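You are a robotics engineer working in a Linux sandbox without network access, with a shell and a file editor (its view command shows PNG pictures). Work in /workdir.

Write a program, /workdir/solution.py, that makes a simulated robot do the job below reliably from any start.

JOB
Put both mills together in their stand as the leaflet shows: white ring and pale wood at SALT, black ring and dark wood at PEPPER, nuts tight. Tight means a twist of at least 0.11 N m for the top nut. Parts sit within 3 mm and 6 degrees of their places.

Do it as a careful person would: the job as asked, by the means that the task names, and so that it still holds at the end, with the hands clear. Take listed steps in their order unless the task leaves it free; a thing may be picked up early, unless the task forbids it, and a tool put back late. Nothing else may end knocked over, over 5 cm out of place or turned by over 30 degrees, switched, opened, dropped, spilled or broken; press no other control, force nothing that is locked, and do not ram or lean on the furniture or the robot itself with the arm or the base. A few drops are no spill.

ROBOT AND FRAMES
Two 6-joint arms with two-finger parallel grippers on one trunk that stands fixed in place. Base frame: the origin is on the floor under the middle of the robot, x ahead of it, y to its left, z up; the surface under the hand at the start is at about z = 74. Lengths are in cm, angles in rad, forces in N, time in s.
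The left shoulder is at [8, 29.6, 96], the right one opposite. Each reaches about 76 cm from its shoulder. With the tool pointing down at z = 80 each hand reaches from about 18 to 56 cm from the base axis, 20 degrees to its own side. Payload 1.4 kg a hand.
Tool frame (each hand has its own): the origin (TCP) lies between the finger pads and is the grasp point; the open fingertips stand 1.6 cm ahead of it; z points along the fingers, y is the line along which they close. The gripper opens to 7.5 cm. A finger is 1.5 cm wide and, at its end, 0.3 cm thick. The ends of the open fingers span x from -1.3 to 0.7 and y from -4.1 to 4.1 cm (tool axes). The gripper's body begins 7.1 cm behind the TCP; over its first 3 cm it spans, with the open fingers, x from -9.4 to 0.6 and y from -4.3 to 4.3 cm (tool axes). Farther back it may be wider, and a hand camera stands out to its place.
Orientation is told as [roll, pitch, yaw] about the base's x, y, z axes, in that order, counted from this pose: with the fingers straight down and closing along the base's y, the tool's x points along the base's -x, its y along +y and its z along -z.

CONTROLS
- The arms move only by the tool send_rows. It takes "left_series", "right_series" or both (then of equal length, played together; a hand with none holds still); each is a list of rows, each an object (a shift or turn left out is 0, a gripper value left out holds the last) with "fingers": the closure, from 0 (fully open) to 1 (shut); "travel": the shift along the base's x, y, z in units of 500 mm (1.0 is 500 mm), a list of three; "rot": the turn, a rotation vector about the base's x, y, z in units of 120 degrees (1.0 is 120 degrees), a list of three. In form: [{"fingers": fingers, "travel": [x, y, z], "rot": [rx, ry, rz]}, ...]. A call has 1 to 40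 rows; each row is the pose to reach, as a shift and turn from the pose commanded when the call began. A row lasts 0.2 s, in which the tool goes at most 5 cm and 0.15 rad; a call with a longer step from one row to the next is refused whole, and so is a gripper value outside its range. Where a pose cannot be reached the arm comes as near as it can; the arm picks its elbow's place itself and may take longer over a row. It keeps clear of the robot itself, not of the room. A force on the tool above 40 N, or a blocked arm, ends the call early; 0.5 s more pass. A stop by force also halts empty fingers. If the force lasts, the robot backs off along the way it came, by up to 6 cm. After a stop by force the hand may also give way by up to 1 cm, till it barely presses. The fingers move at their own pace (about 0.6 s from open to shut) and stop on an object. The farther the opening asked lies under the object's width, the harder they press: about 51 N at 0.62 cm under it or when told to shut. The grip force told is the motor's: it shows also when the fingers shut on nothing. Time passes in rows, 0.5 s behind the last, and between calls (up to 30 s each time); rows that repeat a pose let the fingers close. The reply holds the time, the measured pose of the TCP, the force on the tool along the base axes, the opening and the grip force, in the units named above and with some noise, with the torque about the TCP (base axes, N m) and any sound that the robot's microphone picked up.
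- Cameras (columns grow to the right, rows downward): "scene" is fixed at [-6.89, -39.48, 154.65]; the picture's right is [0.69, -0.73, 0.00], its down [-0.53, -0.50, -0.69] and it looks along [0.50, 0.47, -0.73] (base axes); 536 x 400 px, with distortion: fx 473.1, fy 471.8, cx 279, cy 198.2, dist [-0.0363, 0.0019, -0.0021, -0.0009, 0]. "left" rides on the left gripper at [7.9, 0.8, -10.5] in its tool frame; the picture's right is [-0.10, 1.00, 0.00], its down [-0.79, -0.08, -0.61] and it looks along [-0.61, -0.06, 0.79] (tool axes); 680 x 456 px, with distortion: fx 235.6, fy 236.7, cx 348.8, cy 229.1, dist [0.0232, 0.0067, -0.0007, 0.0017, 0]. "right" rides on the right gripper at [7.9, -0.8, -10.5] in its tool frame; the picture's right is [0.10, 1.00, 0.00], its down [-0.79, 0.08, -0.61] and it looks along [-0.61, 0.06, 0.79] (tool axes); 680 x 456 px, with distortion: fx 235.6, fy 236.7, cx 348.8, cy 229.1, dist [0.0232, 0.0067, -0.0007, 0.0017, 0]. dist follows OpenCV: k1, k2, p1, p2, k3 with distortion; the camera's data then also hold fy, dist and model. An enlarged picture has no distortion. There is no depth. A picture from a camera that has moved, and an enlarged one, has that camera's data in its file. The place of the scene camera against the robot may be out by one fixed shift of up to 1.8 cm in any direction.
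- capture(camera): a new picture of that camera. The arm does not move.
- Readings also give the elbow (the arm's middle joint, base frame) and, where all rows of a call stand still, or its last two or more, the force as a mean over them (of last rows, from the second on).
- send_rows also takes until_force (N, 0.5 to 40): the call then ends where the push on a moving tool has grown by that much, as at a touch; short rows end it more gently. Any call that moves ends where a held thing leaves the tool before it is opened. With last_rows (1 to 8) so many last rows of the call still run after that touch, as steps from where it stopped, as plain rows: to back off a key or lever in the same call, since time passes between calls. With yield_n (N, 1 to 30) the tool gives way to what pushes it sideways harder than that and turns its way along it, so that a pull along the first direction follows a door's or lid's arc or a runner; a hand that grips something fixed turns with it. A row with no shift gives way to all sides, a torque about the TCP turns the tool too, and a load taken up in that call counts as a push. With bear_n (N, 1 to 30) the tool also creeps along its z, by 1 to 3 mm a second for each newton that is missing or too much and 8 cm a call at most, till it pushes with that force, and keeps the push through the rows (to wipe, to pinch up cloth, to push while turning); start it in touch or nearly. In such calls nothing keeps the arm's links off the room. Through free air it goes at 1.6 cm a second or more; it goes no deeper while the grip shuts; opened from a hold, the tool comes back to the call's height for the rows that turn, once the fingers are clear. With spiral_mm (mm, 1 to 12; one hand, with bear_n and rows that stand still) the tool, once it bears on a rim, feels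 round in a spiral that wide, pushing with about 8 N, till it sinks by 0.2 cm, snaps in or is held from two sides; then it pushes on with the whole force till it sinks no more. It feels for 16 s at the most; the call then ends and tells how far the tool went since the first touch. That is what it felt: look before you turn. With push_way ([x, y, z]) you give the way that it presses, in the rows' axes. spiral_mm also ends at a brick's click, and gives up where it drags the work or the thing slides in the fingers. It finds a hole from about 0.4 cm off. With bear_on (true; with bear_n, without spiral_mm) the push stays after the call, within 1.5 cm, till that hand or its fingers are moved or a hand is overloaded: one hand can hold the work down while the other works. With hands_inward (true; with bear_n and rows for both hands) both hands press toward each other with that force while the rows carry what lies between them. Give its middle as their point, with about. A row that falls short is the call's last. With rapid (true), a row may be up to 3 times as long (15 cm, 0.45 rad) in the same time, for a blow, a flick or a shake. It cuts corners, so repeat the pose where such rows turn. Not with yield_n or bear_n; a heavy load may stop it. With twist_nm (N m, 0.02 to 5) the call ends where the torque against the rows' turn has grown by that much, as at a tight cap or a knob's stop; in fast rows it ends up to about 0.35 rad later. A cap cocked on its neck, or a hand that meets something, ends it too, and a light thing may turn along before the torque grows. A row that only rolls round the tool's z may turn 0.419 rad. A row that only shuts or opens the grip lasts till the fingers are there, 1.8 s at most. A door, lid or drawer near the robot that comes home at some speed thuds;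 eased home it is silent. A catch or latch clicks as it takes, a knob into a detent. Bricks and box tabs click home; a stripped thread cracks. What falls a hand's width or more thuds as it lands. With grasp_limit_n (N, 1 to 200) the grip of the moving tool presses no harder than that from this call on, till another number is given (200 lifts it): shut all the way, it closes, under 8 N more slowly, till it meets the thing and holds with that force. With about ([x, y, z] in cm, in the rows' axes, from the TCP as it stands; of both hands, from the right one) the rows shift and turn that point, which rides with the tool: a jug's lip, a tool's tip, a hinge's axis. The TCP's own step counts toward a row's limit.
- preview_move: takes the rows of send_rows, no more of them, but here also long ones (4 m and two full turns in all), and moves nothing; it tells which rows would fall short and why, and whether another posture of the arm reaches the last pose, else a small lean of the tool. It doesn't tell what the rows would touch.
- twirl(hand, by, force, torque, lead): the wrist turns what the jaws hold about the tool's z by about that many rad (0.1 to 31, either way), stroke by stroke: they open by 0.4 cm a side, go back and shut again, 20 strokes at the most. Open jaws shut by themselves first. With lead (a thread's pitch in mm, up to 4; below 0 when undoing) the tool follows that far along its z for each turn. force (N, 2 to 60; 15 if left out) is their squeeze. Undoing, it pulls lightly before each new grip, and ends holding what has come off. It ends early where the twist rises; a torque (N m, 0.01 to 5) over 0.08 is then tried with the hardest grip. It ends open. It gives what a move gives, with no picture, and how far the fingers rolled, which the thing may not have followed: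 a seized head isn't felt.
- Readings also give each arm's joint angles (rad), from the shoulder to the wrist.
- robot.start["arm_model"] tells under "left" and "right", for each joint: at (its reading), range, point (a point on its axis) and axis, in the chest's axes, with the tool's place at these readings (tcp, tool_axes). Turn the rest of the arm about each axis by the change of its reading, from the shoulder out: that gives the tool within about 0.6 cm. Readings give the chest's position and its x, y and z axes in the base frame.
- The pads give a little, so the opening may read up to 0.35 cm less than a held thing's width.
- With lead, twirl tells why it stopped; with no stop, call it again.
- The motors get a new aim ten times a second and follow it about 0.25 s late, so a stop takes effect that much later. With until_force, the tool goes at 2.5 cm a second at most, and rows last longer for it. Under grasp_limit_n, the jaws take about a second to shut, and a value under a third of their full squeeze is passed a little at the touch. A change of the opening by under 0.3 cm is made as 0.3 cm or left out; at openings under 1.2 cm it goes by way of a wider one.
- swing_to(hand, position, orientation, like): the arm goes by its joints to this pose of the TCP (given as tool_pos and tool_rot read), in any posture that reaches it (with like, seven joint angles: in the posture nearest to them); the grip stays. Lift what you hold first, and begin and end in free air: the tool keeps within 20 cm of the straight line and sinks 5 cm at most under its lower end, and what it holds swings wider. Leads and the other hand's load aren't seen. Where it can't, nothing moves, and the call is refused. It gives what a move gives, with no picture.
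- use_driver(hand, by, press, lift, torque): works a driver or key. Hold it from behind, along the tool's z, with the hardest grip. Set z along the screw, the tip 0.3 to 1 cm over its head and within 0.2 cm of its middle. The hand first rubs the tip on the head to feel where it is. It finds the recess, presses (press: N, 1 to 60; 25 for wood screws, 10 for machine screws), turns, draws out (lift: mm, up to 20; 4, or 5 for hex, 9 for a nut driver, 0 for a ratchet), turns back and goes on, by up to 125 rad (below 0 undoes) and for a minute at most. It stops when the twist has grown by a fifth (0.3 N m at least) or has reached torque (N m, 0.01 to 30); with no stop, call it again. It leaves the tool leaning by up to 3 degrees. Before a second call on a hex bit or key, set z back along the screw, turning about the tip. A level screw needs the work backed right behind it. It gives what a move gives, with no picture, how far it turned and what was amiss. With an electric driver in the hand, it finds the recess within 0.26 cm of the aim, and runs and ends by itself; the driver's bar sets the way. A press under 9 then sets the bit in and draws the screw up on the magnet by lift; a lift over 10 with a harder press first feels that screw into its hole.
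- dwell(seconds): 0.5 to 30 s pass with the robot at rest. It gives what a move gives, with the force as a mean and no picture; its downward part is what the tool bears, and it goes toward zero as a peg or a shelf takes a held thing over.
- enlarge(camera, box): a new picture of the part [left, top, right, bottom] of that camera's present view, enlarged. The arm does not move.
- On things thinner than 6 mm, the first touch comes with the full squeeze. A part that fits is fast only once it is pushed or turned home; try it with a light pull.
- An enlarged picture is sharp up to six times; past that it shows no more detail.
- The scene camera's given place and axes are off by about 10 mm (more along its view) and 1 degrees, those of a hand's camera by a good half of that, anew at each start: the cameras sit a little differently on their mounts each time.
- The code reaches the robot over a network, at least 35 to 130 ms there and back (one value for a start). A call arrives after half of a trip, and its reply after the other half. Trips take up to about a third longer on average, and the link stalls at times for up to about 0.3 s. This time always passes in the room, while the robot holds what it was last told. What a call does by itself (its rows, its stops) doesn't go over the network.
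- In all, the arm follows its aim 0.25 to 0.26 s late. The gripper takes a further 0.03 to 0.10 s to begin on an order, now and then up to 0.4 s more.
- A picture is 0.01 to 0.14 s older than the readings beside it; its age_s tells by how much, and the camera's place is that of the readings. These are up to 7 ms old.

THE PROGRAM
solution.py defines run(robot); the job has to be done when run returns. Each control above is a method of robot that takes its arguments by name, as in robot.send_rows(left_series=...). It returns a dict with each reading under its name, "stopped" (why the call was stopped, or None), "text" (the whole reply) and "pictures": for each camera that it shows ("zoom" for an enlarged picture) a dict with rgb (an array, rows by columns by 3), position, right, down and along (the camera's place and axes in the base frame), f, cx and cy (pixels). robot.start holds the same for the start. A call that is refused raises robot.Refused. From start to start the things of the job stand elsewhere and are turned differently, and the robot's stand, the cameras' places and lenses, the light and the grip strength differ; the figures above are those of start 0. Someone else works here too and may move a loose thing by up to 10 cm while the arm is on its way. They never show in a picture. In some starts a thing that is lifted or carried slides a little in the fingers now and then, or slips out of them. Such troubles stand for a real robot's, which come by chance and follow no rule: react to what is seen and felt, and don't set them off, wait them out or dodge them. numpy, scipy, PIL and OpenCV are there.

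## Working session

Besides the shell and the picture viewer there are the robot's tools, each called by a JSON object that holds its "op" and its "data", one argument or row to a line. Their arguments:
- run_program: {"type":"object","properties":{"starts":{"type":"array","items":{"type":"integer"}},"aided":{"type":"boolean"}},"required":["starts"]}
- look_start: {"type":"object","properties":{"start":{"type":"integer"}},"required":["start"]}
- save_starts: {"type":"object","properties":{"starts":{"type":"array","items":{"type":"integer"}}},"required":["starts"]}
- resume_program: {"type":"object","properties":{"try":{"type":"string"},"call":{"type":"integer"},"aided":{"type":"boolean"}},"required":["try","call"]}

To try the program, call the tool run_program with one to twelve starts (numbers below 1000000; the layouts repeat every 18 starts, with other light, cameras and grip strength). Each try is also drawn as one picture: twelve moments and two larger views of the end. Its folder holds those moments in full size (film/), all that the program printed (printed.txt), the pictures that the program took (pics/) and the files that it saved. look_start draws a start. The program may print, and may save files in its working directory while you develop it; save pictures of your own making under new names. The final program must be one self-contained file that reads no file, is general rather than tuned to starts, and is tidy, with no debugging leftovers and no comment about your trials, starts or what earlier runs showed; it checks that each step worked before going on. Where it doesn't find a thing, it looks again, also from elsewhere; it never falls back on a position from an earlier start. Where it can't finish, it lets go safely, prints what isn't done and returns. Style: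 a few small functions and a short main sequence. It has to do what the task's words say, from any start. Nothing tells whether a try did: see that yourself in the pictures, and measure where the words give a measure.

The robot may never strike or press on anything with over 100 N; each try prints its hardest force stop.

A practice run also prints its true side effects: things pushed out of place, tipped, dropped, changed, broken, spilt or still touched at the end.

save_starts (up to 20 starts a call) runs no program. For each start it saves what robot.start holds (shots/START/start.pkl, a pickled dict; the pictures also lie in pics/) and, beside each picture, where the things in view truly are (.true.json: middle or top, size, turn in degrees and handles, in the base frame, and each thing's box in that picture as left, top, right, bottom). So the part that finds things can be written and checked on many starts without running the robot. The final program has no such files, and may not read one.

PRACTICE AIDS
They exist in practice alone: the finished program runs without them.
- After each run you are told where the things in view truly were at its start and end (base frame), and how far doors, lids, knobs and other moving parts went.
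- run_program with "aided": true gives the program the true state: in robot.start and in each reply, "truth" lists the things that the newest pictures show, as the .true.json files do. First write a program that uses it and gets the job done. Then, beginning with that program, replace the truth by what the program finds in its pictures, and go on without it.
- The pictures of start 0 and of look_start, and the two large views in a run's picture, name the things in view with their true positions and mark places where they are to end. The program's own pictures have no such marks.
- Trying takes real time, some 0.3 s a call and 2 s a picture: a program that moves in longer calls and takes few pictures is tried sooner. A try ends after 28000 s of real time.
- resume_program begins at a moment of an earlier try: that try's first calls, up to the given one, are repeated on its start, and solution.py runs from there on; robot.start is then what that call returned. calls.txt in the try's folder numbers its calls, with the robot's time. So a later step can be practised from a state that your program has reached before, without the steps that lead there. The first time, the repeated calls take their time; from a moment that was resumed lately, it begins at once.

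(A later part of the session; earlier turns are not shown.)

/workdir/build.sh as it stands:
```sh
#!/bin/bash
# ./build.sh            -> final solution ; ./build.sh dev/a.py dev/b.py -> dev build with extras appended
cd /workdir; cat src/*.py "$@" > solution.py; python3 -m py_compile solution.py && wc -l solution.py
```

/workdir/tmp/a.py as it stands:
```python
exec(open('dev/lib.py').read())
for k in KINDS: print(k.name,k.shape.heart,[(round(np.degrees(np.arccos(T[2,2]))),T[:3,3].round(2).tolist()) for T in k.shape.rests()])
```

```bash
cd /workdir && ./build.sh
python3 dev/report.py 024 | grep "^==" | cut -c1-150; grep -v "    m \[\|stroke\|gap \|watch\|  cal \|sits\|STOCK" runs/024_start75/log.txt | cut -c1-200 | awk -F'[][ ]+' '$2>=150' | head -75
```

```text
2091 solution.py
== 024_start73 yaw err -0.5 votes -3.29 | [ 917 p268 1693.0] END real 2751 | picks 14 replans 1 gates 8 strokes 39 settlefail 0 | salt mill is togethe
== 024_start75 yaw err -0.1 votes -3.17 | [ 744 p333 1506.8] END real 1777 | picks 7 replans 0 gates 2 strokes 0 settlefail 0 | salt mill lacks: barre
== 024_start76 yaw err 0.1 votes -3.06 | [ 788 p199 1393.0] END real 2561 | picks 11 replans 0 gates 8 strokes 39 settlefail 0 | salt mill is together
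== 024_start77 yaw err -0.3 votes 3.52 | [1001 p306 1857.2] END real 2870 | picks 16 replans 2 gates 8 strokes 37 settlefail 1 | salt mill is together
== 024_start80 yaw err 0.2 votes -3.14 | [1048 p306 1842.5] END real 3183 | picks 14 replans 1 gates 8 strokes 41 settlefail 0 | salt mill is together
== 024_start81 yaw err 0.0 votes -3.35 | [ 806 p200 1357.0] END real 2440 | picks 12 replans 0 gates 8 strokes 37 settlefail 0 | salt mill is together
== 024_start83 yaw err 0.4 votes -3.00 | [ 784 p199 1404.0] END real 2569 | picks 11 replans 0 gates 8 strokes 40 settlefail 1 | salt mill is together
== 024_start85 yaw err -0.3 votes 3.25 | [ 780 p204 1476.7] END real 2506 | picks 12 replans 0 gates 8 strokes 36 settlefail 1 | salt mill is together
== 024_start86 yaw err -0.2 votes -2.95 | [ 817 p201 1403.5] END real 2642 | picks 11 replans 0 gates 8 strokes 40 settlefail 1 | salt mill is togethe
== 024_start87 yaw err 0.5 votes 3.18 | [1160 p430 2068.8] END real 2800 | picks 15 replans 1 gates 9 strokes 23 settlefail 0 | salt mill is together 
== 024_start88 yaw err -1.0 votes -2.91 | [ 905 p237 1501.3] END real 2601 | picks 12 replans 0 gates 9 strokes 44 settlefail 0 | salt mill is togethe
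== 024_start89 yaw err -0.6 votes 3.28 | [ 882 p235 1606.6] END real 2772 | picks 13 replans 1 gates 8 strokes 39 settlefail 1 | salt mill is together
[ 150 p 71  229.3]     b [70] SPINDLE round 0 q [0.87] d [-0.04 -0.05 -0.02] turn 0 all [0.87, 0.87]
[ 152 p 72  230.6]     b [71] SPINDLE round 0 q [0.86] d [-0.01  0.06  0.  ] turn 0 all [0.86, 0.86]
[ 154 p 73  232.0]     b [72] SPINDLE round 0 q [0.87] d [-0.01  0.01  0.01] turn 0 all [0.87, 0.87]
[ 154 p 73  232.0]   locate 0.87 spindle foot [32.45 48.25 74.  ] ax [ 0.1 -0.1] | err [-0.09  0.17 -0.  ] z 74.0 tilt 0 yaw 52.0 myyaw -37.5
[ 158 p 74  237.2]     b [73] SPINDLE round 0 q [0.87] d [ 0.11 -0.06  0.04] turn 1 all [0.87, 0.88]
[ 158 p 74  237.2]   grip    spindle foot [32.3  48.04 76.43] ax [0.8 0.6] | err [-0.06  0.26  0.03] z 76.3 tilt 1 yaw 53.0 myyaw -37.4 | w 0.5 F [ 0  0 -3]
[ 158 p 74  237.2] PUT spindle pepper [61.47 16.73 76.  ]
[ 159 p 75  237.2]    square [(-38, 0.9), (-38, 0.9), (-38, 0.9), (-38, 0.9), (20, 0.28)]
[ 159 p 75  237.2]   square  spindle foot [32.3  48.04 76.43] ax [0.8 0.6] | err [-0.06  0.26  0.03] z 76.3 tilt 1 yaw 53.0 myyaw -37.9 | w 0.5 F [ 0  0 -3]
[ 162 p 76  249.0]     b [75] SPINDLE round 0 q [0.83] d [-0.01  0.    0.05] turn 1 all [0.83, 0.83]
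[ 162 p 76  249.0]   grip    spindle foot [60.91 17.13 77.51] ax [1.6 0. ] | err [0.06 0.37 0.01] z 77.5 tilt 0 yaw -11.0 myyaw -100.9 | w 0.5 F [-4  1 -1]
[ 168 p 78  252.4]    gate [61.43 16.79 75.99] from socket [-0.04  0.06]
[ 176 p 78  260.0]   in      spindle foot [61.32 16.78 75.43] ax [ 0.3 -0.1] | err [-0.1   0.1   0.03] z 75.4 tilt 0 yaw -11.0 myyaw -101.0 | w 0.5 F [-6  2  0]
[ 177 p 78  261.0]    lower 1 above -0.01 off [ 0.09 -0.05]
[ 182 p 80  264.6]   put_in True
[ 182 p 80  264.6] PICK ring left [34.77  3.46 73.99] angle 45.0 score 5.5 to None
[ 186 p 81  277.0]     b [80] RING round 0 q [0.98] d [-0.07 -0.06  0.07] turn 0 all [0.98, 0.98]
[ 188 p 82  278.2]     b [81] RING round 0 q [0.98] d [-0.05  0.06  0.03] turn 0 all [0.98, 0.98]
[ 190 p 83  279.7]     b [82] RING round 0 q [0.98] d [-0.02  0.01  0.02] turn 0 all [0.98, 0.98]
[ 190 p 83  279.7]   locate 0.98 ring foot [34.64  3.47 74.1 ] ax [0.  0.1] | err [-0.12  0.01  0.1 ] z 74.0 tilt 0 yaw 55.0
[ 194 p 84  285.1]     b [83] RING round 0 q [0.43] d [0. 0. 0.] turn 0 all [0.43, 0.18, 0.32]
[ 194 p 84  285.1] TROUBLE the ring is not properly in the hand @ ['add_part', 'pick_up', 'check_grip']
[ 195 p 84  286.9] STOPPED send_rows stopped in row 1 (left hand): the held thing left the tool; the commanded pose is now the measured one
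[ 195 p 84  286.9] TROUBLE the left arm was stopped (stopped in row 1 (left hand): the held thing left the tool; the commanded pose is now the measured one) @ ['free_hands', 'lift', 'move', 'follow', 
[ 248 p112  378.9] SURVEY [('nu', 54.2, 29.7), ('heP', 51.6, -10.7), ('riD', 37.4, 21.1), ('baD', 50.3, 3.5), ('heD', 39.4, 30.2), ('riP', 34.4, 3.7), ('nu', 62.4, -15.0), ('baP', 70.8, 31.4), ('sp', 
[ 248 p112  378.9] PICK ring left [34.44  3.71 73.99] angle 45.0 score 5.5 to None
[ 252 p113  395.5]     b [112] RING round 0 q [0.97] d [ 0.04 -0.    0.08] turn 0 all [0.97, 0.97]
[ 254 p114  396.8]     b [113] RING round 0 q [0.98] d [-0.08  0.02  0.04] turn 0 all [0.98, 0.98]
[ 256 p115  398.2]     b [114] RING round 0 q [0.98] d [-0.04  0.01  0.  ] turn 0 all [0.98, 0.98]
[ 256 p115  398.2]   locate 0.98 ring foot [34.36  3.74 74.1 ] ax [0.  0.1] | err [-0.2  -0.02  0.1 ] z 74.0 tilt 0 yaw 62.0
[ 260 p116  403.5]     b [115] RING round 0 q [0.95] d [-0.09 -0.04 -0.02] turn 0 all [0.95, 0.95]
[ 260 p116  403.5]   grip    ring foot [34.17  3.68 76.47] ax [ 0.5 -0.3] | err [-0.19  0.02  0.07] z 76.3 tilt 1 yaw 61.0 | w 3.64 F [ 2  0 -3]
[ 260 p116  403.5] PUT ring salt [50.08 18.96 76.  ]
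[ 262 p117  408.3]     b [116] RING round 0 q [0.88] d [-0.06  0.02 -0.01] turn 1 all [0.88, 0.87]
[ 262 p117  408.3]   grip    ring foot [49.73 18.99 91.96] ax [ 1.5 -0.6] | err [-0.11 -0.08 -0.04] z 91.9 tilt 1 yaw 96.0 | w 3.64 F [1 0 1]
[ 271 p117  420.1]    lower 7 above 0.03 off [-0.34  0.09]
[ 275 p118  423.7]   put_in True
[ 275 p118  423.7] PICK ring left [37.43 21.07 73.99] angle 45.0 score 5.2 to None
[ 278 p119  428.4]     b [118] RING round 0 q [0.97] d [-0.04  0.07  0.05] turn 0 all [0.97, 0.97]
[ 280 p120  429.8]     b [119] RING round 0 q [0.96] d [-0.12  0.04 -0.01] turn 0 all [0.96, 0.96]
[ 282 p121  431.4]     b [120] RING round 0 q [0.95] d [ 0.01 -0.06  0.01] turn 0 all [0.95, 0.95]
[ 282 p121  431.4]   locate 0.95 ring foot [37.28 21.11 74.05] ax [-0. -0.] | err [-0.18  0.05  0.05] z 74.0 tilt 0 yaw 67.0
[ 286 p122  436.9]     b [121] RING round 0 q [0.93] d [ 0.04 -0.14  0.06] turn 0 all [0.93, 0.91]
[ 286 p122  436.9]   grip    ring foot [37.14 21.08 76.52] ax [ 0.2 -0.1] | err [-0.22  0.12  0.02] z 76.5 tilt 0 yaw 67.0 | w 3.7 F [ 1 -1 -3]
[ 286 p122  436.9] PUT ring pepper [61.47 16.73 76.  ]
[ 288 p123  444.4]     b [122] RING round 0 q [0.92] d [-0.01  0.01 -0.  ] turn 0 all [0.92, 0.92]
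[ 288 p123  444.4]   grip    ring foot [61.23 16.58 91.98] ax [ 0.9 -0.1] | err [-0.11 -0.18 -0.02] z 92.0 tilt 1 yaw -19.0 | w 3.7 F [-5  1 -2]
[ 296 p123  455.3]    lower 7 above -0.11 off [-0.36  0.1 ]
[ 300 p124  458.9]   put_in True
[ 300 p124  458.9] PICK barrel left [70.84 31.45 73.99] angle 52.0 score 5.5 to None
[ 303 p125  463.8]     b [124] BARREL round 0 q [0.94] d [-0.02  0.17  0.  ] turn 0 all [0.94, 0.94]
[ 305 p126  465.8]     b [125] BARREL round 0 q [0.92] d [-0.08 -0.03 -0.04] turn 0 all [0.92, 0.92]
[ 307 p127  467.0]     b [126] BARREL round 0 q [0.88] d [-0.03  0.   -0.03] turn 0 all [0.88, 0.89]
[ 309 p128  468.4]     b [127] BARREL round 0 q [0.93] d [ 0.02 -0.03  0.  ] turn 0 all [0.93, 0.93]
[ 309 p128  468.4]   locate 0.93 barrel foot [70.71 31.57 73.93] ax [ 0.3 -0. ] | err [-0.12  0.11 -0.07] z 74.0 tilt 0 yaw -90.0
[ 313 p129  473.5]     b [128] BARREL round 0 q [0.95] d [ 0.07  0.09 -0.01] turn 0 all [0.95, 0.95]
[ 313 p129  473.5]   grip    barrel foot [70.34 31.66 75.9 ] ax [1.1 0. ] | err [-0.03  0.11  0.  ] z 75.8 tilt 1 yaw -90.0 | w 4.91 F [ 0  0 -2]
[ 313 p129  473.5] PUT barrel salt [50.08 18.96 76.  ]
[ 314 p129  475.5] STOPPED send_rows stopped in row 6 (left hand): the held thing left the tool; the commanded pose is now the measured one
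[ 314 p129  475.5] TEXT heard: thud
[ 314 p129  475.5] TROUBLE the left arm was stopped (stopped in row 6 (left hand): the held thing left the tool; the commanded pose is now the measured one) @ ['add_part', 'put_in', 'put_in', 'go', 't
[ 318 p129  481.7]    lower 2 above -0.45 off [-0.34 -0.03]
[ 321 p129  485.7]   set down
[ 367 p155  549.9]   stuck False barrel foot [50.31 20.02 87.18] ax [ 6.2 -2.9] | err [ 0.48 16.31 13.15] z 74.0 tilt 0 yaw 162.0
[ 386 p161  628.6]     b [159, 160] BARREL round 0 q [0.95 0.9 ] d [ 0.19  0.24 -0.14] turn 0 all [0.9, 0.9]
[ 386 p161  628.6]   INSPECT True barrel foot [78.33 28.82 76.61] ax [ -9.  -56.6] | err [-0.1   0.22 -0.03] z 72.6 tilt 92 yaw -10.0
[ 386 p161  628.6] SURVEY [('nu', 54.1, 29.8), ('heP', 51.5, -10.7), ('baD', 50.3, 3.5), ('heD', 39.4, 30.2), ('nu', 62.4, -15.0), ('sp', 50.1, 19.0), ('riP', 50.1, 19.0), ('sp', 61.5, 16.7), ('riD', 
[ 392 p163  651.4]     b [161, 162] BARREL round 0 q [0.96 0.92] d [ 0.09 -0.02 -0.04] turn 0 all [0.92, 0.92]
[ 392 p163  651.4]   INSPECT True barrel foot [78.42 28.79 76.57] ax [ -8.9 -56.6] | err [-0.    0.2  -0.06] z 72.6 tilt 92 yaw -10.0
[ 392 p163  651.4] MAKE_ROOM barrel False
[ 392 p163  651.4] TROUBLE no barrel for the salt mill is within reach @ ['add_part']
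[ 437 p189  718.2]   stuck False barrel foot [50.22 20.12 87.15] ax [ 4.7 -3.3] | err [ 0.26 16.38 13.13] z 74.0 tilt 0 yaw 162.0
[ 456 p195  797.8]     b [193, 194] BARREL round 0 q [0.95 0.9 ] d [ 0.12  0.11 -0.2 ] turn 4 all [0.9, 0.9]
[ 456 p195  797.8]   INSPECT True barrel foot [78.29 28.84 76.57] ax [ -8.9 -56.6] | err [-0.13  0.24 -0.06] z 72.6 tilt 92 yaw -10.0
[ 456 p195  797.8] SURVEY [('nu', 54.2, 29.8), ('heP', 51.5, -10.7), ('baD', 50.3, 3.5), ('heD', 39.4, 30.3), ('nu', 62.3, -15.0), ('sp', 50.1, 19.0), ('riP', 50.1, 19.0), ('sp', 61.5, 16.7), ('riD', 
```

```bash
cd /workdir && ls && wc -l src/*.py solution.py && ls tries 2>/dev/null | tail -5
```

```text
__pycache__
build.sh
dev
mk.sh
mont.py
pics
runs
shots
solution.py
src
start0
tmp
   134 src/10_geom.py
   212 src/20_arm.py
   185 src/25_shapes.py
   213 src/30_vision.py
    96 src/40_calib.py
   127 src/50_plan.py
    82 src/60_parts.py
   133 src/70_bench.py
   198 src/74_survey.py
   158 src/78_choose.py
   170 src/80_handle.py
   189 src/84_mill.py
    69 src/86_fetch.py
   125 src/90_main.py
  2091 solution.py
  4182 total
```

```bash
cd /workdir && cat src/90_main.py src/74_survey.py src/70_bench.py
```

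```text
# ---------------------------------------------------------------- the job

def is_stuck(bench, mill, part, views):
    """Looks for the part on its way down the mill's axis."""
    guesses = [Guess(part.kind.shape, bench.in_mill(mill, height), spread(0.25, 0.25, 0.4, 0.08, 0.08, 0.03))
               for height in np.arange(part.kind.seat + 0.5, part.kind.entry + 0.5)]
    for guess in guesses:
        part.pose = guess.pose
        bench.measure(views, guess)
    best = max(guesses, key=lambda guess: np.mean(guess.qualities))
    part.pose = best.pose
    return min(best.qualities) > Guess.SURE and best.quality > Guess.GOOD


def take_stock(bench, mill):
    """Sees how far the mill has got; the topmost part tells. One that is stuck counts as a loose part."""
    mill.parts = {kind: Part(kind, mill.pale if kind in COLOURED else None, bench.in_mill(mill, kind.seat))
                  for kind in KINDS[:mill.begun]}
    bench.parts = [part for part in bench.parts if norm((part.foot - bench.socket(mill))[:2]) > 2] + list(mill.parts.values())
    for kind, part in reversed(list(mill.parts.items())):
        span = kind.entry + kind.shape.height - kind.seat
        views = views_of(bench, part.foot + span / 2 * UP, span + 4)
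        if not views:
            raise Trouble(f"there is no view of the {mill.name} mill")
        if sits(bench, mill, part, views):
            return
        del mill.parts[kind]
        mill.tight = False
        if is_stuck(bench, mill, part, views):
            return
        bench.parts.remove(part)


def survey(bench):
    """Looks over the table for the leaflet and all the parts."""
    views = [view for arm in bench.arms for place in SURVEY for view in glance(bench, arm, place)]
    if bench.table is None:
        bench.table = bare_map(views, TABLE + 0.2)
        bench.leaflet = leaflet_in(bench.table)
    recheck_stand(bench, views)
    for mill in bench.mills:
        if mill.begun:
            take_stock(bench, mill)
    bench.parts = [part for part in bench.parts if bench.on_axis(part.foot) or part.stands and likeness(bench, views, part) > 0.66]
    for fallen in (False, True):
        gather(bench, views, fallen)
    bench.known = True


def free_hands(bench):
    """Puts down what the hands still hold, and takes them away from the things. A nut stays on its spindle."""
    for arm in bench.arms:
        if arm.held and arm.width > arm.held.kind.width / 2:
            foot = arm.part_pose[:3, 3]
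            if not (arm.held.kind is NUTS and bench.on_axis(foot) and foot[2] < TIP - 0.1):
                lift(bench, arm)
                put_aside(bench, arm)
        arm.held = None
        if arm.read("gripper_force") > 3:
            arm.relax()
            arm.open_to(arm.width + 2)
        backs = [pose for pose in arm.pose @ shift(z=np.array([-10, -BACK_OFF])) if bench.is_free(arm, pose)]
        if backs and arm.pose[2, 3] < 94:
            bench.try_to_go(arm, backs[0])
        bench.park(arm)


def add_part(bench, mill, kind):
    """Takes a part of that kind to the mill, or one step towards that."""
    parts = [part for part in bench.loose(kind) if part.pale in (None, mill.pale)]
    for part in parts:
        if not (part.stands or bench.on_axis(part.foot) or inspect(bench, part)):
            bench.lose(part)
    moves = list(filter(None, (choose(bench, part, mill) for part in parts)))
    moves = moves or list(filter(None, (make_room(bench, part) for part in parts)))
    if not moves:
        raise Trouble(f"no {kind.name} for the {mill.name} mill is within reach")
    move = max(moves, key=lambda move: move.score + 2 * (move.place is None))
    if not pick_up(bench, move):
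        return
    if move.place is not None:
        set_down(bench, move.arm, [move.place])
    elif not put_in(bench, move.arm, mill):
        put_aside(bench, move.arm)


def next_step(bench):
    """Does the next thing that is to be done, in the leaflet's order. Tells True once all is seen to be done."""
    if bench.stand is None:
        return calibrate(bench)
    if not bench.known:
        free_hands(bench)
        return survey(bench)
    far = [nut for nut in bench.loose(NUTS) if nut.stands and in_reach(bench, nut, nut.pose) < 0]
    for kind in KINDS:
        for mill in bench.mills:
            if kind not in mill.parts:
                return fetch(bench, far[0]) if far and kind not in (SPINDLES, RINGS) else add_part(bench, mill, kind)
            if kind is NUTS and not mill.tight:
                return screw_on(bench, mill)
    for mill in bench.mills:
        take_stock(bench, mill)
    return all(mill.tight for mill in bench.mills)


def run(robot):
    bench, troubles = Bench(robot), 0
    for arm in bench.arms:
        measure_mount(arm)
    for _ in range(60):
        try:
            if troubles > 10 or next_step(bench):
                break
        except (Trouble, robot.Refused) as trouble:
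            print(f"Looking again: {trouble}.")
            bench.known, troubles = False, troubles + 1
    try:
        free_hands(bench)
    except (Trouble, robot.Refused) as trouble:
        print(f"The hands are not clear: {trouble}.")
    for mill in bench.mills:
        lacking = [kind.name for kind in KINDS if kind not in mill.parts] + ["tightening"] * (not mill.tight)
        print(f"The {mill.name} mill " + (f"lacks: {', '.join(lacking)}." if lacking else "is together and tight."))


# ---------------------------------------------------------------- finding things on the table

SURVEY = ((-40, 30, 99, 5), (-32, 45, 99, 20), (0, 45, 99, 20), (5, 26, 99, 4), (32, 45, 99, 20), (55, 26, 99, 4))
CELL = 0.5
CELLS = np.dstack(np.meshgrid(np.arange(0, 115, CELL), np.arange(-90, 90, CELL)))


def glance(bench, arm, place):
    """Two pictures of the table from one of the survey's places."""
    bench.park(arm.other)
    there = bench.try_to_go(arm, over_table(arm, *place))
    return [arm.enlarge(np.array([across, 0.0]), 0.544) for across in (0.3, 0.71) if there]


def bare_map(views, z):
    """For each cell at that height: from 1 where all the views show the table behind it to -1 where none does."""
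    total, count = np.zeros((2, *CELLS.shape[:2]), np.float32)
    for view in views:
        pixels = view.project(np.dstack([CELLS, np.full(CELLS.shape[:2], z)]))
        total += view.shows(pixels) * (1 - 2 * sample(view.covered(), pixels))
        count += view.shows(pixels)
    return total / np.maximum(count, 1)


def match(bare, inside, outside, yaws):
    """Where on the map the points inside are covered and those outside are bare: score up to 1, and pose."""
    best, half = (-1.0, None), int(norm(outside, axis=1).max() / CELL) + 1
    for yaw in yaws:
        pattern = np.zeros((2 * half + 1, 2 * half + 1), np.float32)
        for points, weight in ((inside, -0.5), (outside, 0.5)):
            columns, rows = (points @ spin(2, yaw)[:2, :2].T / CELL + half).round().astype(int).T
            np.add.at(pattern, (rows, columns), weight / len(points))
        _, score, _, (column, row) = cv2.minMaxLoc(cv2.filter2D(bare, -1, pattern, borderType=cv2.BORDER_CONSTANT))
        if score > best[0]:
            best = score, upright(np.r_[CELLS[row, column], TABLE], yaw)
    return best


def stand_in(views):
    """The stand's rough pose if the views show it, else None."""
    points = grid(np.arange(-14, 14.1, 0.5), np.arange(-8, 8.1, 0.5))
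    beyond = (abs(points) - STAND.HALF).max(1)
    score, pose = match(bare_map(views, TABLE + STAND.HEIGHT), points[beyond < -0.6], points[beyond > 1.2], rad(np.arange(0, 180, 5)))
    return shift(z=STAND.HEIGHT) @ pose if score > 0.6 else None


def find_stand(bench):
    """Looks for the stand; returns the arm that sees it, and its pose either way round."""
    for place in SURVEY:
        for arm in bench.arms:
            rough = stand_in(glance(bench, arm, place))
            if rough is None:
                continue
            view = arm.look(rough[:3, 3], 24)
            fit = fit_stand(view, rough, spread([1.5] * 3, 0.05, 0.05, 0.07))[0]
            if fit.quality > 0.72 and fit.visible > 0.85:
                return arm, upright(view.at_height(view.project(fit.pose[None, :3, 3]), rough[2, 3])[0], yaw_of(fit.pose))
    raise Trouble("the stand was not found")


def calibrate(bench):
    """Finds the stand and measures both arms against it."""
    finder, stand = find_stand(bench)
    calibration = Calibration(bench.arms, stand)
    calibration.observe(finder)
    for arm in (finder, finder.other):
        bench.park(arm.other)
        seen = 0
        for pose in calibration_poses(arm, calibration.stand()[:3, 3], 14):
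            seen += seen < 8 and bench.try_to_go(arm, pose) and calibration.observe(arm)
        if seen < 5:
            raise Trouble(f"the {arm.side} camera did not see enough of the stand")
        arm.table_tint = np.median(calibration.tints[arm.side], 0)
    bench.stand = calibration.stand() @ spin(2, np.pi * (calibration.votes < 0))


def leaflet_in(bare):
    """The leaflet, which leans back from a straight foot, as a convex block."""
    face = grid(np.arange(0.5, 6, 0.5), np.arange(-20, 20.1, 0.5))
    front = grid(np.arange(-4, -0.9, 0.5), np.arange(-22, 22.1, 1.0))
    sides = grid(np.arange(-2, 3, 0.5), np.r_[-25:-21.9:0.25, 22:25.1:0.25])
    score, foot = match(bare, face, np.vstack([front, sides]), rad(np.arange(-75, 76, 3)))
    if score < 0.5:
        return NO_LEAFLET
    slope = (foot @ spin(1, rad(25)))[:3, 0]
    return np.vstack([block(foot @ shift(9.5, 0, 13), (10, 21.5, 14)), np.r_[-slope, 0.5 - slope @ foot[:3, 3]]])


def patches(bench, view):
    """The patches in the view that are neither the table nor a known thing: their middles and areas (cm2)."""
    mask = view.covered().astype(np.uint8)
    for points in bench.outlines():
        if carry(inv(view.pose), points)[:, 2].min() > 1:
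            cv2.fillConvexPoly(mask, cv2.convexHull(view.project(points).astype(np.int32)), 0)
    mask = cv2.morphologyEx(mask, cv2.MORPH_OPEN, np.ones((3, 3)))
    _, _, boxes, middles = cv2.connectedComponentsWithStats(cv2.morphologyEx(mask, cv2.MORPH_CLOSE, np.ones((5, 5))))
    whole = view.shows(boxes[:, :2], 1) & view.shows(boxes[:, :2] + boxes[:, 2:4], 1)
    sights, depths = view.at_height(middles, TABLE + 1.5) - view.eye, 1 / norm(view.rays(middles), axis=1)
    areas = boxes[:, 4] * (norm(sights, axis=1) / view.f) ** 2 * depths ** 3
    keep = whole & (areas > 0.6) & (areas < 70) & (norm(sights, axis=1) < 70)
    return list(zip(middles[keep], areas[keep]))


def best_views(views, point, count):
    showing = [view for view in views if view.shows(view.project(point[None]), 25)[0]]
    return sorted(showing, key=lambda view: norm(view.eye - point))[:count]


def is_pale(view, guess):
    """Whether the part's side that faces the camera is brighter than a dark part would be."""
    toward = carry(inv(guess.pose), view.eye[None])[0]
    angles = np.arctan2(toward[1], toward[0]) + np.linspace(-0.9, 0.9, 7)
    heights = np.linspace(0.3, 0.95, 6) * guess.shape.height
    points = [[r * np.cos(a), r * np.sin(a), z] for z, r in zip(heights, np.interp(heights, *guess.shape.profile.T[::-1]))
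              for a in angles]
    colours = sample(view.rgb, view.project(carry(guess.pose, np.array([points]))))
    return np.median(tints(colours)[..., 2]) - view.table_tint[2] > -0.7


def ways_to_rest(bench, shape, view, pixel, heights=(0,)):
    """Guesses for a shape that rests on the table or the stand, upright first. Its heart shows round that pixel or,
    if it lies, a point of its axis at one of the heights over its heart."""
    for rest in shape.rests():
        lies = abs(rest[2, 2]) < 0.97
        for yaw, height in grid(rad(np.arange(0, 360, 30)), heights) if lies else [(0, 0)]:
            point = carry(spin(2, yaw) @ rest, (shape.heart + height * UP)[None])[0]
            low, high = (np.r_[(view.at_height(pixel[None], point[2] + z)[0] - point)[:2], z] for z in (0, STAND.HEIGHT))
            yield resting(shape, upright(high if bench.over_stand(high) else low, yaw) @ rest,
                          0.2 + 0.3 * shape.radius + 0.1 * lies * shape.height)


def levelled(bench, part):
    """The nearest pose in which the part rests flat, unless it may lean on something."""
    if not part.stands and bench.room_round(part, part.pose) < 0.5:
        return part.pose
    rest = min(part.kind.shape.rests(), key=lambda T: abs(T[2, 2] - part.pose[2, 2]))
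    place = np.r_[part.heart[:2], STAND.HEIGHT * bench.over_stand(part.heart)]
    return spun_like(upright(place, np.arctan2(*part.pose[1::-1, 2])) @ rest, part.pose)


def likeness(bench, views, part):
    """Measures a part in the views that show it best; tells how well its outline was met there."""
    guess = resting(part.kind.shape, levelled(bench, part), 0.25)
    bench.measure(best_views(views, part.middle, 4), guess)
    part.pose = guess.pose
    return np.mean(sorted(guess.qualities or [0])[-2:]) + 0.04 * guess.pose[2, 2]


def identify(bench, views, view, middle, area, fallen):
    """The missing part that makes that patch of the view, or None. fallen lets it lie in any way."""
    guesses = []
    for kind in bench.missing():
        if not 0.15 - 0.1 * fallen < area / (2 * kind.shape.radius * min(kind.shape.height + 1, 4 * kind.shape.radius)) < 1.8:
            continue
        ways = ways_to_rest(bench, kind.shape, view, middle, (0, 4, 8) if kind is SPINDLES else (0,))
        for guess in islice(ways, None if fallen else 1):
            bench.measure([view], guess)
            guesses.append((guess.quality, kind, guess))
    best = (Guess.MET if fallen else 0.64, None)
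    for quality, kind, guess in sorted(guesses, key=lambda entry: -entry[0])[:4]:
        if quality > Guess.MET:
            part = Part(kind, is_pale(view, guess) if kind in COLOURED else None, guess.pose)
            best = max(best, ((2 * likeness(bench, views, part) + quality) / 3, part), key=lambda entry: entry[0])
    return best[1]


def gather(bench, views, fallen):
    """Adds the missing parts that the views show to the bench; those that seem to have fallen get a closer look."""
    tried = []
    while bench.missing():
        found = [(view, middle, area, view.at_height(middle[None], TABLE + 1.5)[0])
                 for view in views for middle, area in patches(bench, view)]
        for view, middle, area, spot in sorted(found, key=lambda patch: norm(patch[3] - patch[0].eye)):
            near = [seen for seen, place in tried if norm(place - spot) < 2]
            if view in near or len(near) > 2:
                continue
            tried.append((view, spot))
            part = identify(bench, views, view, middle, area, fallen)
            if part and bench.is_new(part) and (not fallen or inspect(bench, part)):
                bench.parts.append(part)
                break
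        else:
            return


def recheck_stand(bench, views):
    """Makes sure that the stand is where it was, or finds where it has gone."""
    for pose, play in ((bench.stand, 0.2), (stand_in(views), 1.0)):
        if pose is not None:
            turn = wrap(yaw_of(pose) - yaw_of(bench.stand), np.pi)
            guess = Guess(STAND, upright(pose[:3, 3], yaw_of(bench.stand) + turn), spread(play, play, 0.01, 1e-4, 1e-4, play / 12))
            bench.measure(best_views(views, guess.middle, 4), guess)
            if guess.quality > Guess.MET:
                bench.stand = guess.pose if norm(guess.middle - bench.stand[:3, 3]) > 0.4 else bench.stand
                return
    raise Trouble("the stand is gone")


# ---------------------------------------------------------------- the bench

class Mill:
    def __init__(self, name, pale, socket):
        self.name, self.pale, self.socket = name, pale, socket
        self.parts, self.begun, self.tight = {}, 0, False


NO_LEAFLET = block(shift(100, 0, TABLE), (20, 100, 27))


class Bench:
    """The robot and all that is known about the things on the table."""

    def __init__(self, robot):
        self.link = Link(robot)
        self.arms, self.mills = self.link.arms, [Mill("salt", True, SOCKETS[0]), Mill("pepper", False, SOCKETS[1])]
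        self.parts, self.stand, self.leaflet, self.table, self.known = [], None, NO_LEAFLET, None, False

    def socket(self, mill):
        return carry(self.stand, mill.socket[None])[0]

    def in_mill(self, mill, height):
        """The pose of a part in the mill with its foot at that height."""
        return shift(*self.socket(mill)[:2], height) @ spin(2, yaw_of(self.stand))

    def on_axis(self, point):
        return any(norm((self.socket(mill) - point)[:2]) < 1.5 for mill in self.mills)

    def over_stand(self, point):
        return np.all(abs(carry(inv(self.stand), point[None])[0, :2]) < STAND.HALF)

    def unheld(self):
        return [part for part in self.parts if all(part is not arm.held for arm in self.arms)]

    def loose(self, kind):
        return [part for part in self.parts if part.kind is kind and all(part is not mill.parts.get(kind) for mill in self.mills)]

    def missing(self):
        return [kind for kind in KINDS if sum(part.kind is kind for part in self.parts) < len(self.mills)]

    def lose(self, part):
        self.parts.remove(part)
        raise Trouble(f"the {part.kind.name} is not where it was")

    def is_new(self, part):
        twins = [known for known in self.parts if known.kind is part.kind and known.pale == part.pale]
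        apart = all(norm(known.middle - part.middle) > 1.8 for known in self.parts) and self.room_round(part, part.pose) > -1.7
        return len(twins) < 1 + (part.pale is None) and apart

    def outlines(self):
        """For each known thing, points whose hull holds it."""
        corners, circle = grid([-1, 1], [-1, 1], [-1, 1]), carry(spin(2, rad(np.arange(0, 360, 45))), np.eye(3)[:1])[:, 0]
        things = [carry(self.stand @ shift(z=-1), corners * np.r_[np.add(STAND.HALF, 0.4), 1.2])]
        if self.leaflet is not NO_LEAFLET:
            inner = np.linalg.lstsq(self.leaflet[:6, :3], self.leaflet[:6, 3], rcond=None)[0] + self.leaflet[0, :3] * 5 - UP * 8
            things.append(HalfspaceIntersection(self.leaflet * [1, 1, 1, -1], inner).intersections)
        for part in self.parts:
            profile = part.kind.shape.profile
            for piece in (profile[:7], profile[7:]) if part.kind is SPINDLES else (profile,):
                things.append(carry(part.pose, np.vstack([(r + 0.5) * circle + (z + up) * UP for r, z in piece for up in (-0.3, 0.3)])))
        return things

    def obstacles(self, without=(), arm_at=None):
        """The things on the table, and the arm and its poses given as arm_at."""
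        balls = []
        if arm_at:
            arm, poses = arm_at[0], np.reshape(arm_at[1], (-1, 4, 4))
            hand = np.array([[0, 0, -1, 4.5], [-4.4, 0, -8, 7.5], [-4.4, 0, -16, 4.5], [7, 0, -11.4, 3.5]])
            if arm.held:
                hand = np.vstack([hand, placed_balls(arm.in_hand, arm.held.kind.balls[::2])])
            balls = np.concatenate([arm_balls(arm.side, joint_angles(arm.side, poses)[0]), placed_balls(poses, hand)], 1)
        if self.table is None:
            return Obstacles(TRUNK, [self.leaflet, block(shift(50, 0, TABLE), (80, 100, 16))], balls)
        posts = [post for part in self.unheld() if part not in without for post in part.posts()]
        return Obstacles(TRUNK + posts, [BEAM, self.leaflet, block(self.stand @ shift(z=-1), (*STAND.HALF, 1))], balls)

    def is_free(self, arm, pose):
        """Whether the empty hand can be at that pose."""
        q, room = joint_room(arm, pose)
        return room > 0.3 and clearance(arm, pose, hand_balls(arm.width), self.obstacles(), q) > 1.5

    def room_round(self, part, places, without=()):
        return self.obstacles([part, *without]).distance(placed_balls(places, part.kind.balls), table=False)

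    def try_to_go(self, arm, goal):
        balls = hand_balls(arm.width)
        if arm.held:
            balls = np.vstack([balls, placed_balls(arm.in_hand, arm.held.kind.balls[1:])])
        return travel(arm, goal, balls, self.obstacles(arm_at=(arm.other, arm.other.pose)))

    def go(self, arm, goal):
        if not self.try_to_go(arm, goal):
            self.try_to_go(arm.other, parking(arm.other))
            if not self.try_to_go(arm, goal):
                raise Trouble(f"the {arm.side} arm did not get through")

    def park(self, arm):
        if norm(displacement(arm.pose, parking(arm))[:3]) > 3:
            self.go(arm, parking(arm))

    def hiders(self, view, guess):
        """The fingers and the other parts, which may stand in the way of the view."""
        others = [part for part in self.parts if view.shows(view.project(part.middle[None]), -300)[0]
                  and not (part.kind.shape is guess.shape and norm(part.middle - guess.middle) < 2)]
        return view.fingers + [(part.kind.shape, part.pose) for part in others]

    def measure(self, views, *guesses):
        measure(views, guesses, self.hiders)

    def best_guess(self, views, *rounds):
        """The guess that fits the views best. Each round's are wilder than the last one's and have to fit clearly
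        better; beyond the second round they are only tried while none is good."""
        best, score = None, -1.0
        for rank, guesses in enumerate(rounds):
            for guess in guesses if rank < 2 or min(best.qualities) < Guess.GOOD else ():
                self.measure(views, guess)
                if min(guess.qualities) - 0.03 * rank ** 2 > score:
                    best, score = guess, min(guess.qualities) - 0.03 * rank ** 2
        return best


def over_table(arm, outward, reach, z, tilt):
    """The tool's pose at that reach from the shoulder, swung outward by so many degrees."""
    heading = rad(outward) * np.sign(SHOULDERS[arm.side][1])
    return hand_pose(np.r_[SHOULDERS[arm.side][:2] + reach * np.array([np.cos(heading), np.sin(heading)]), z],
                     heading, rad(tilt))


def parking(arm):
    return over_table(arm, 45, 30, 101, 12)
```

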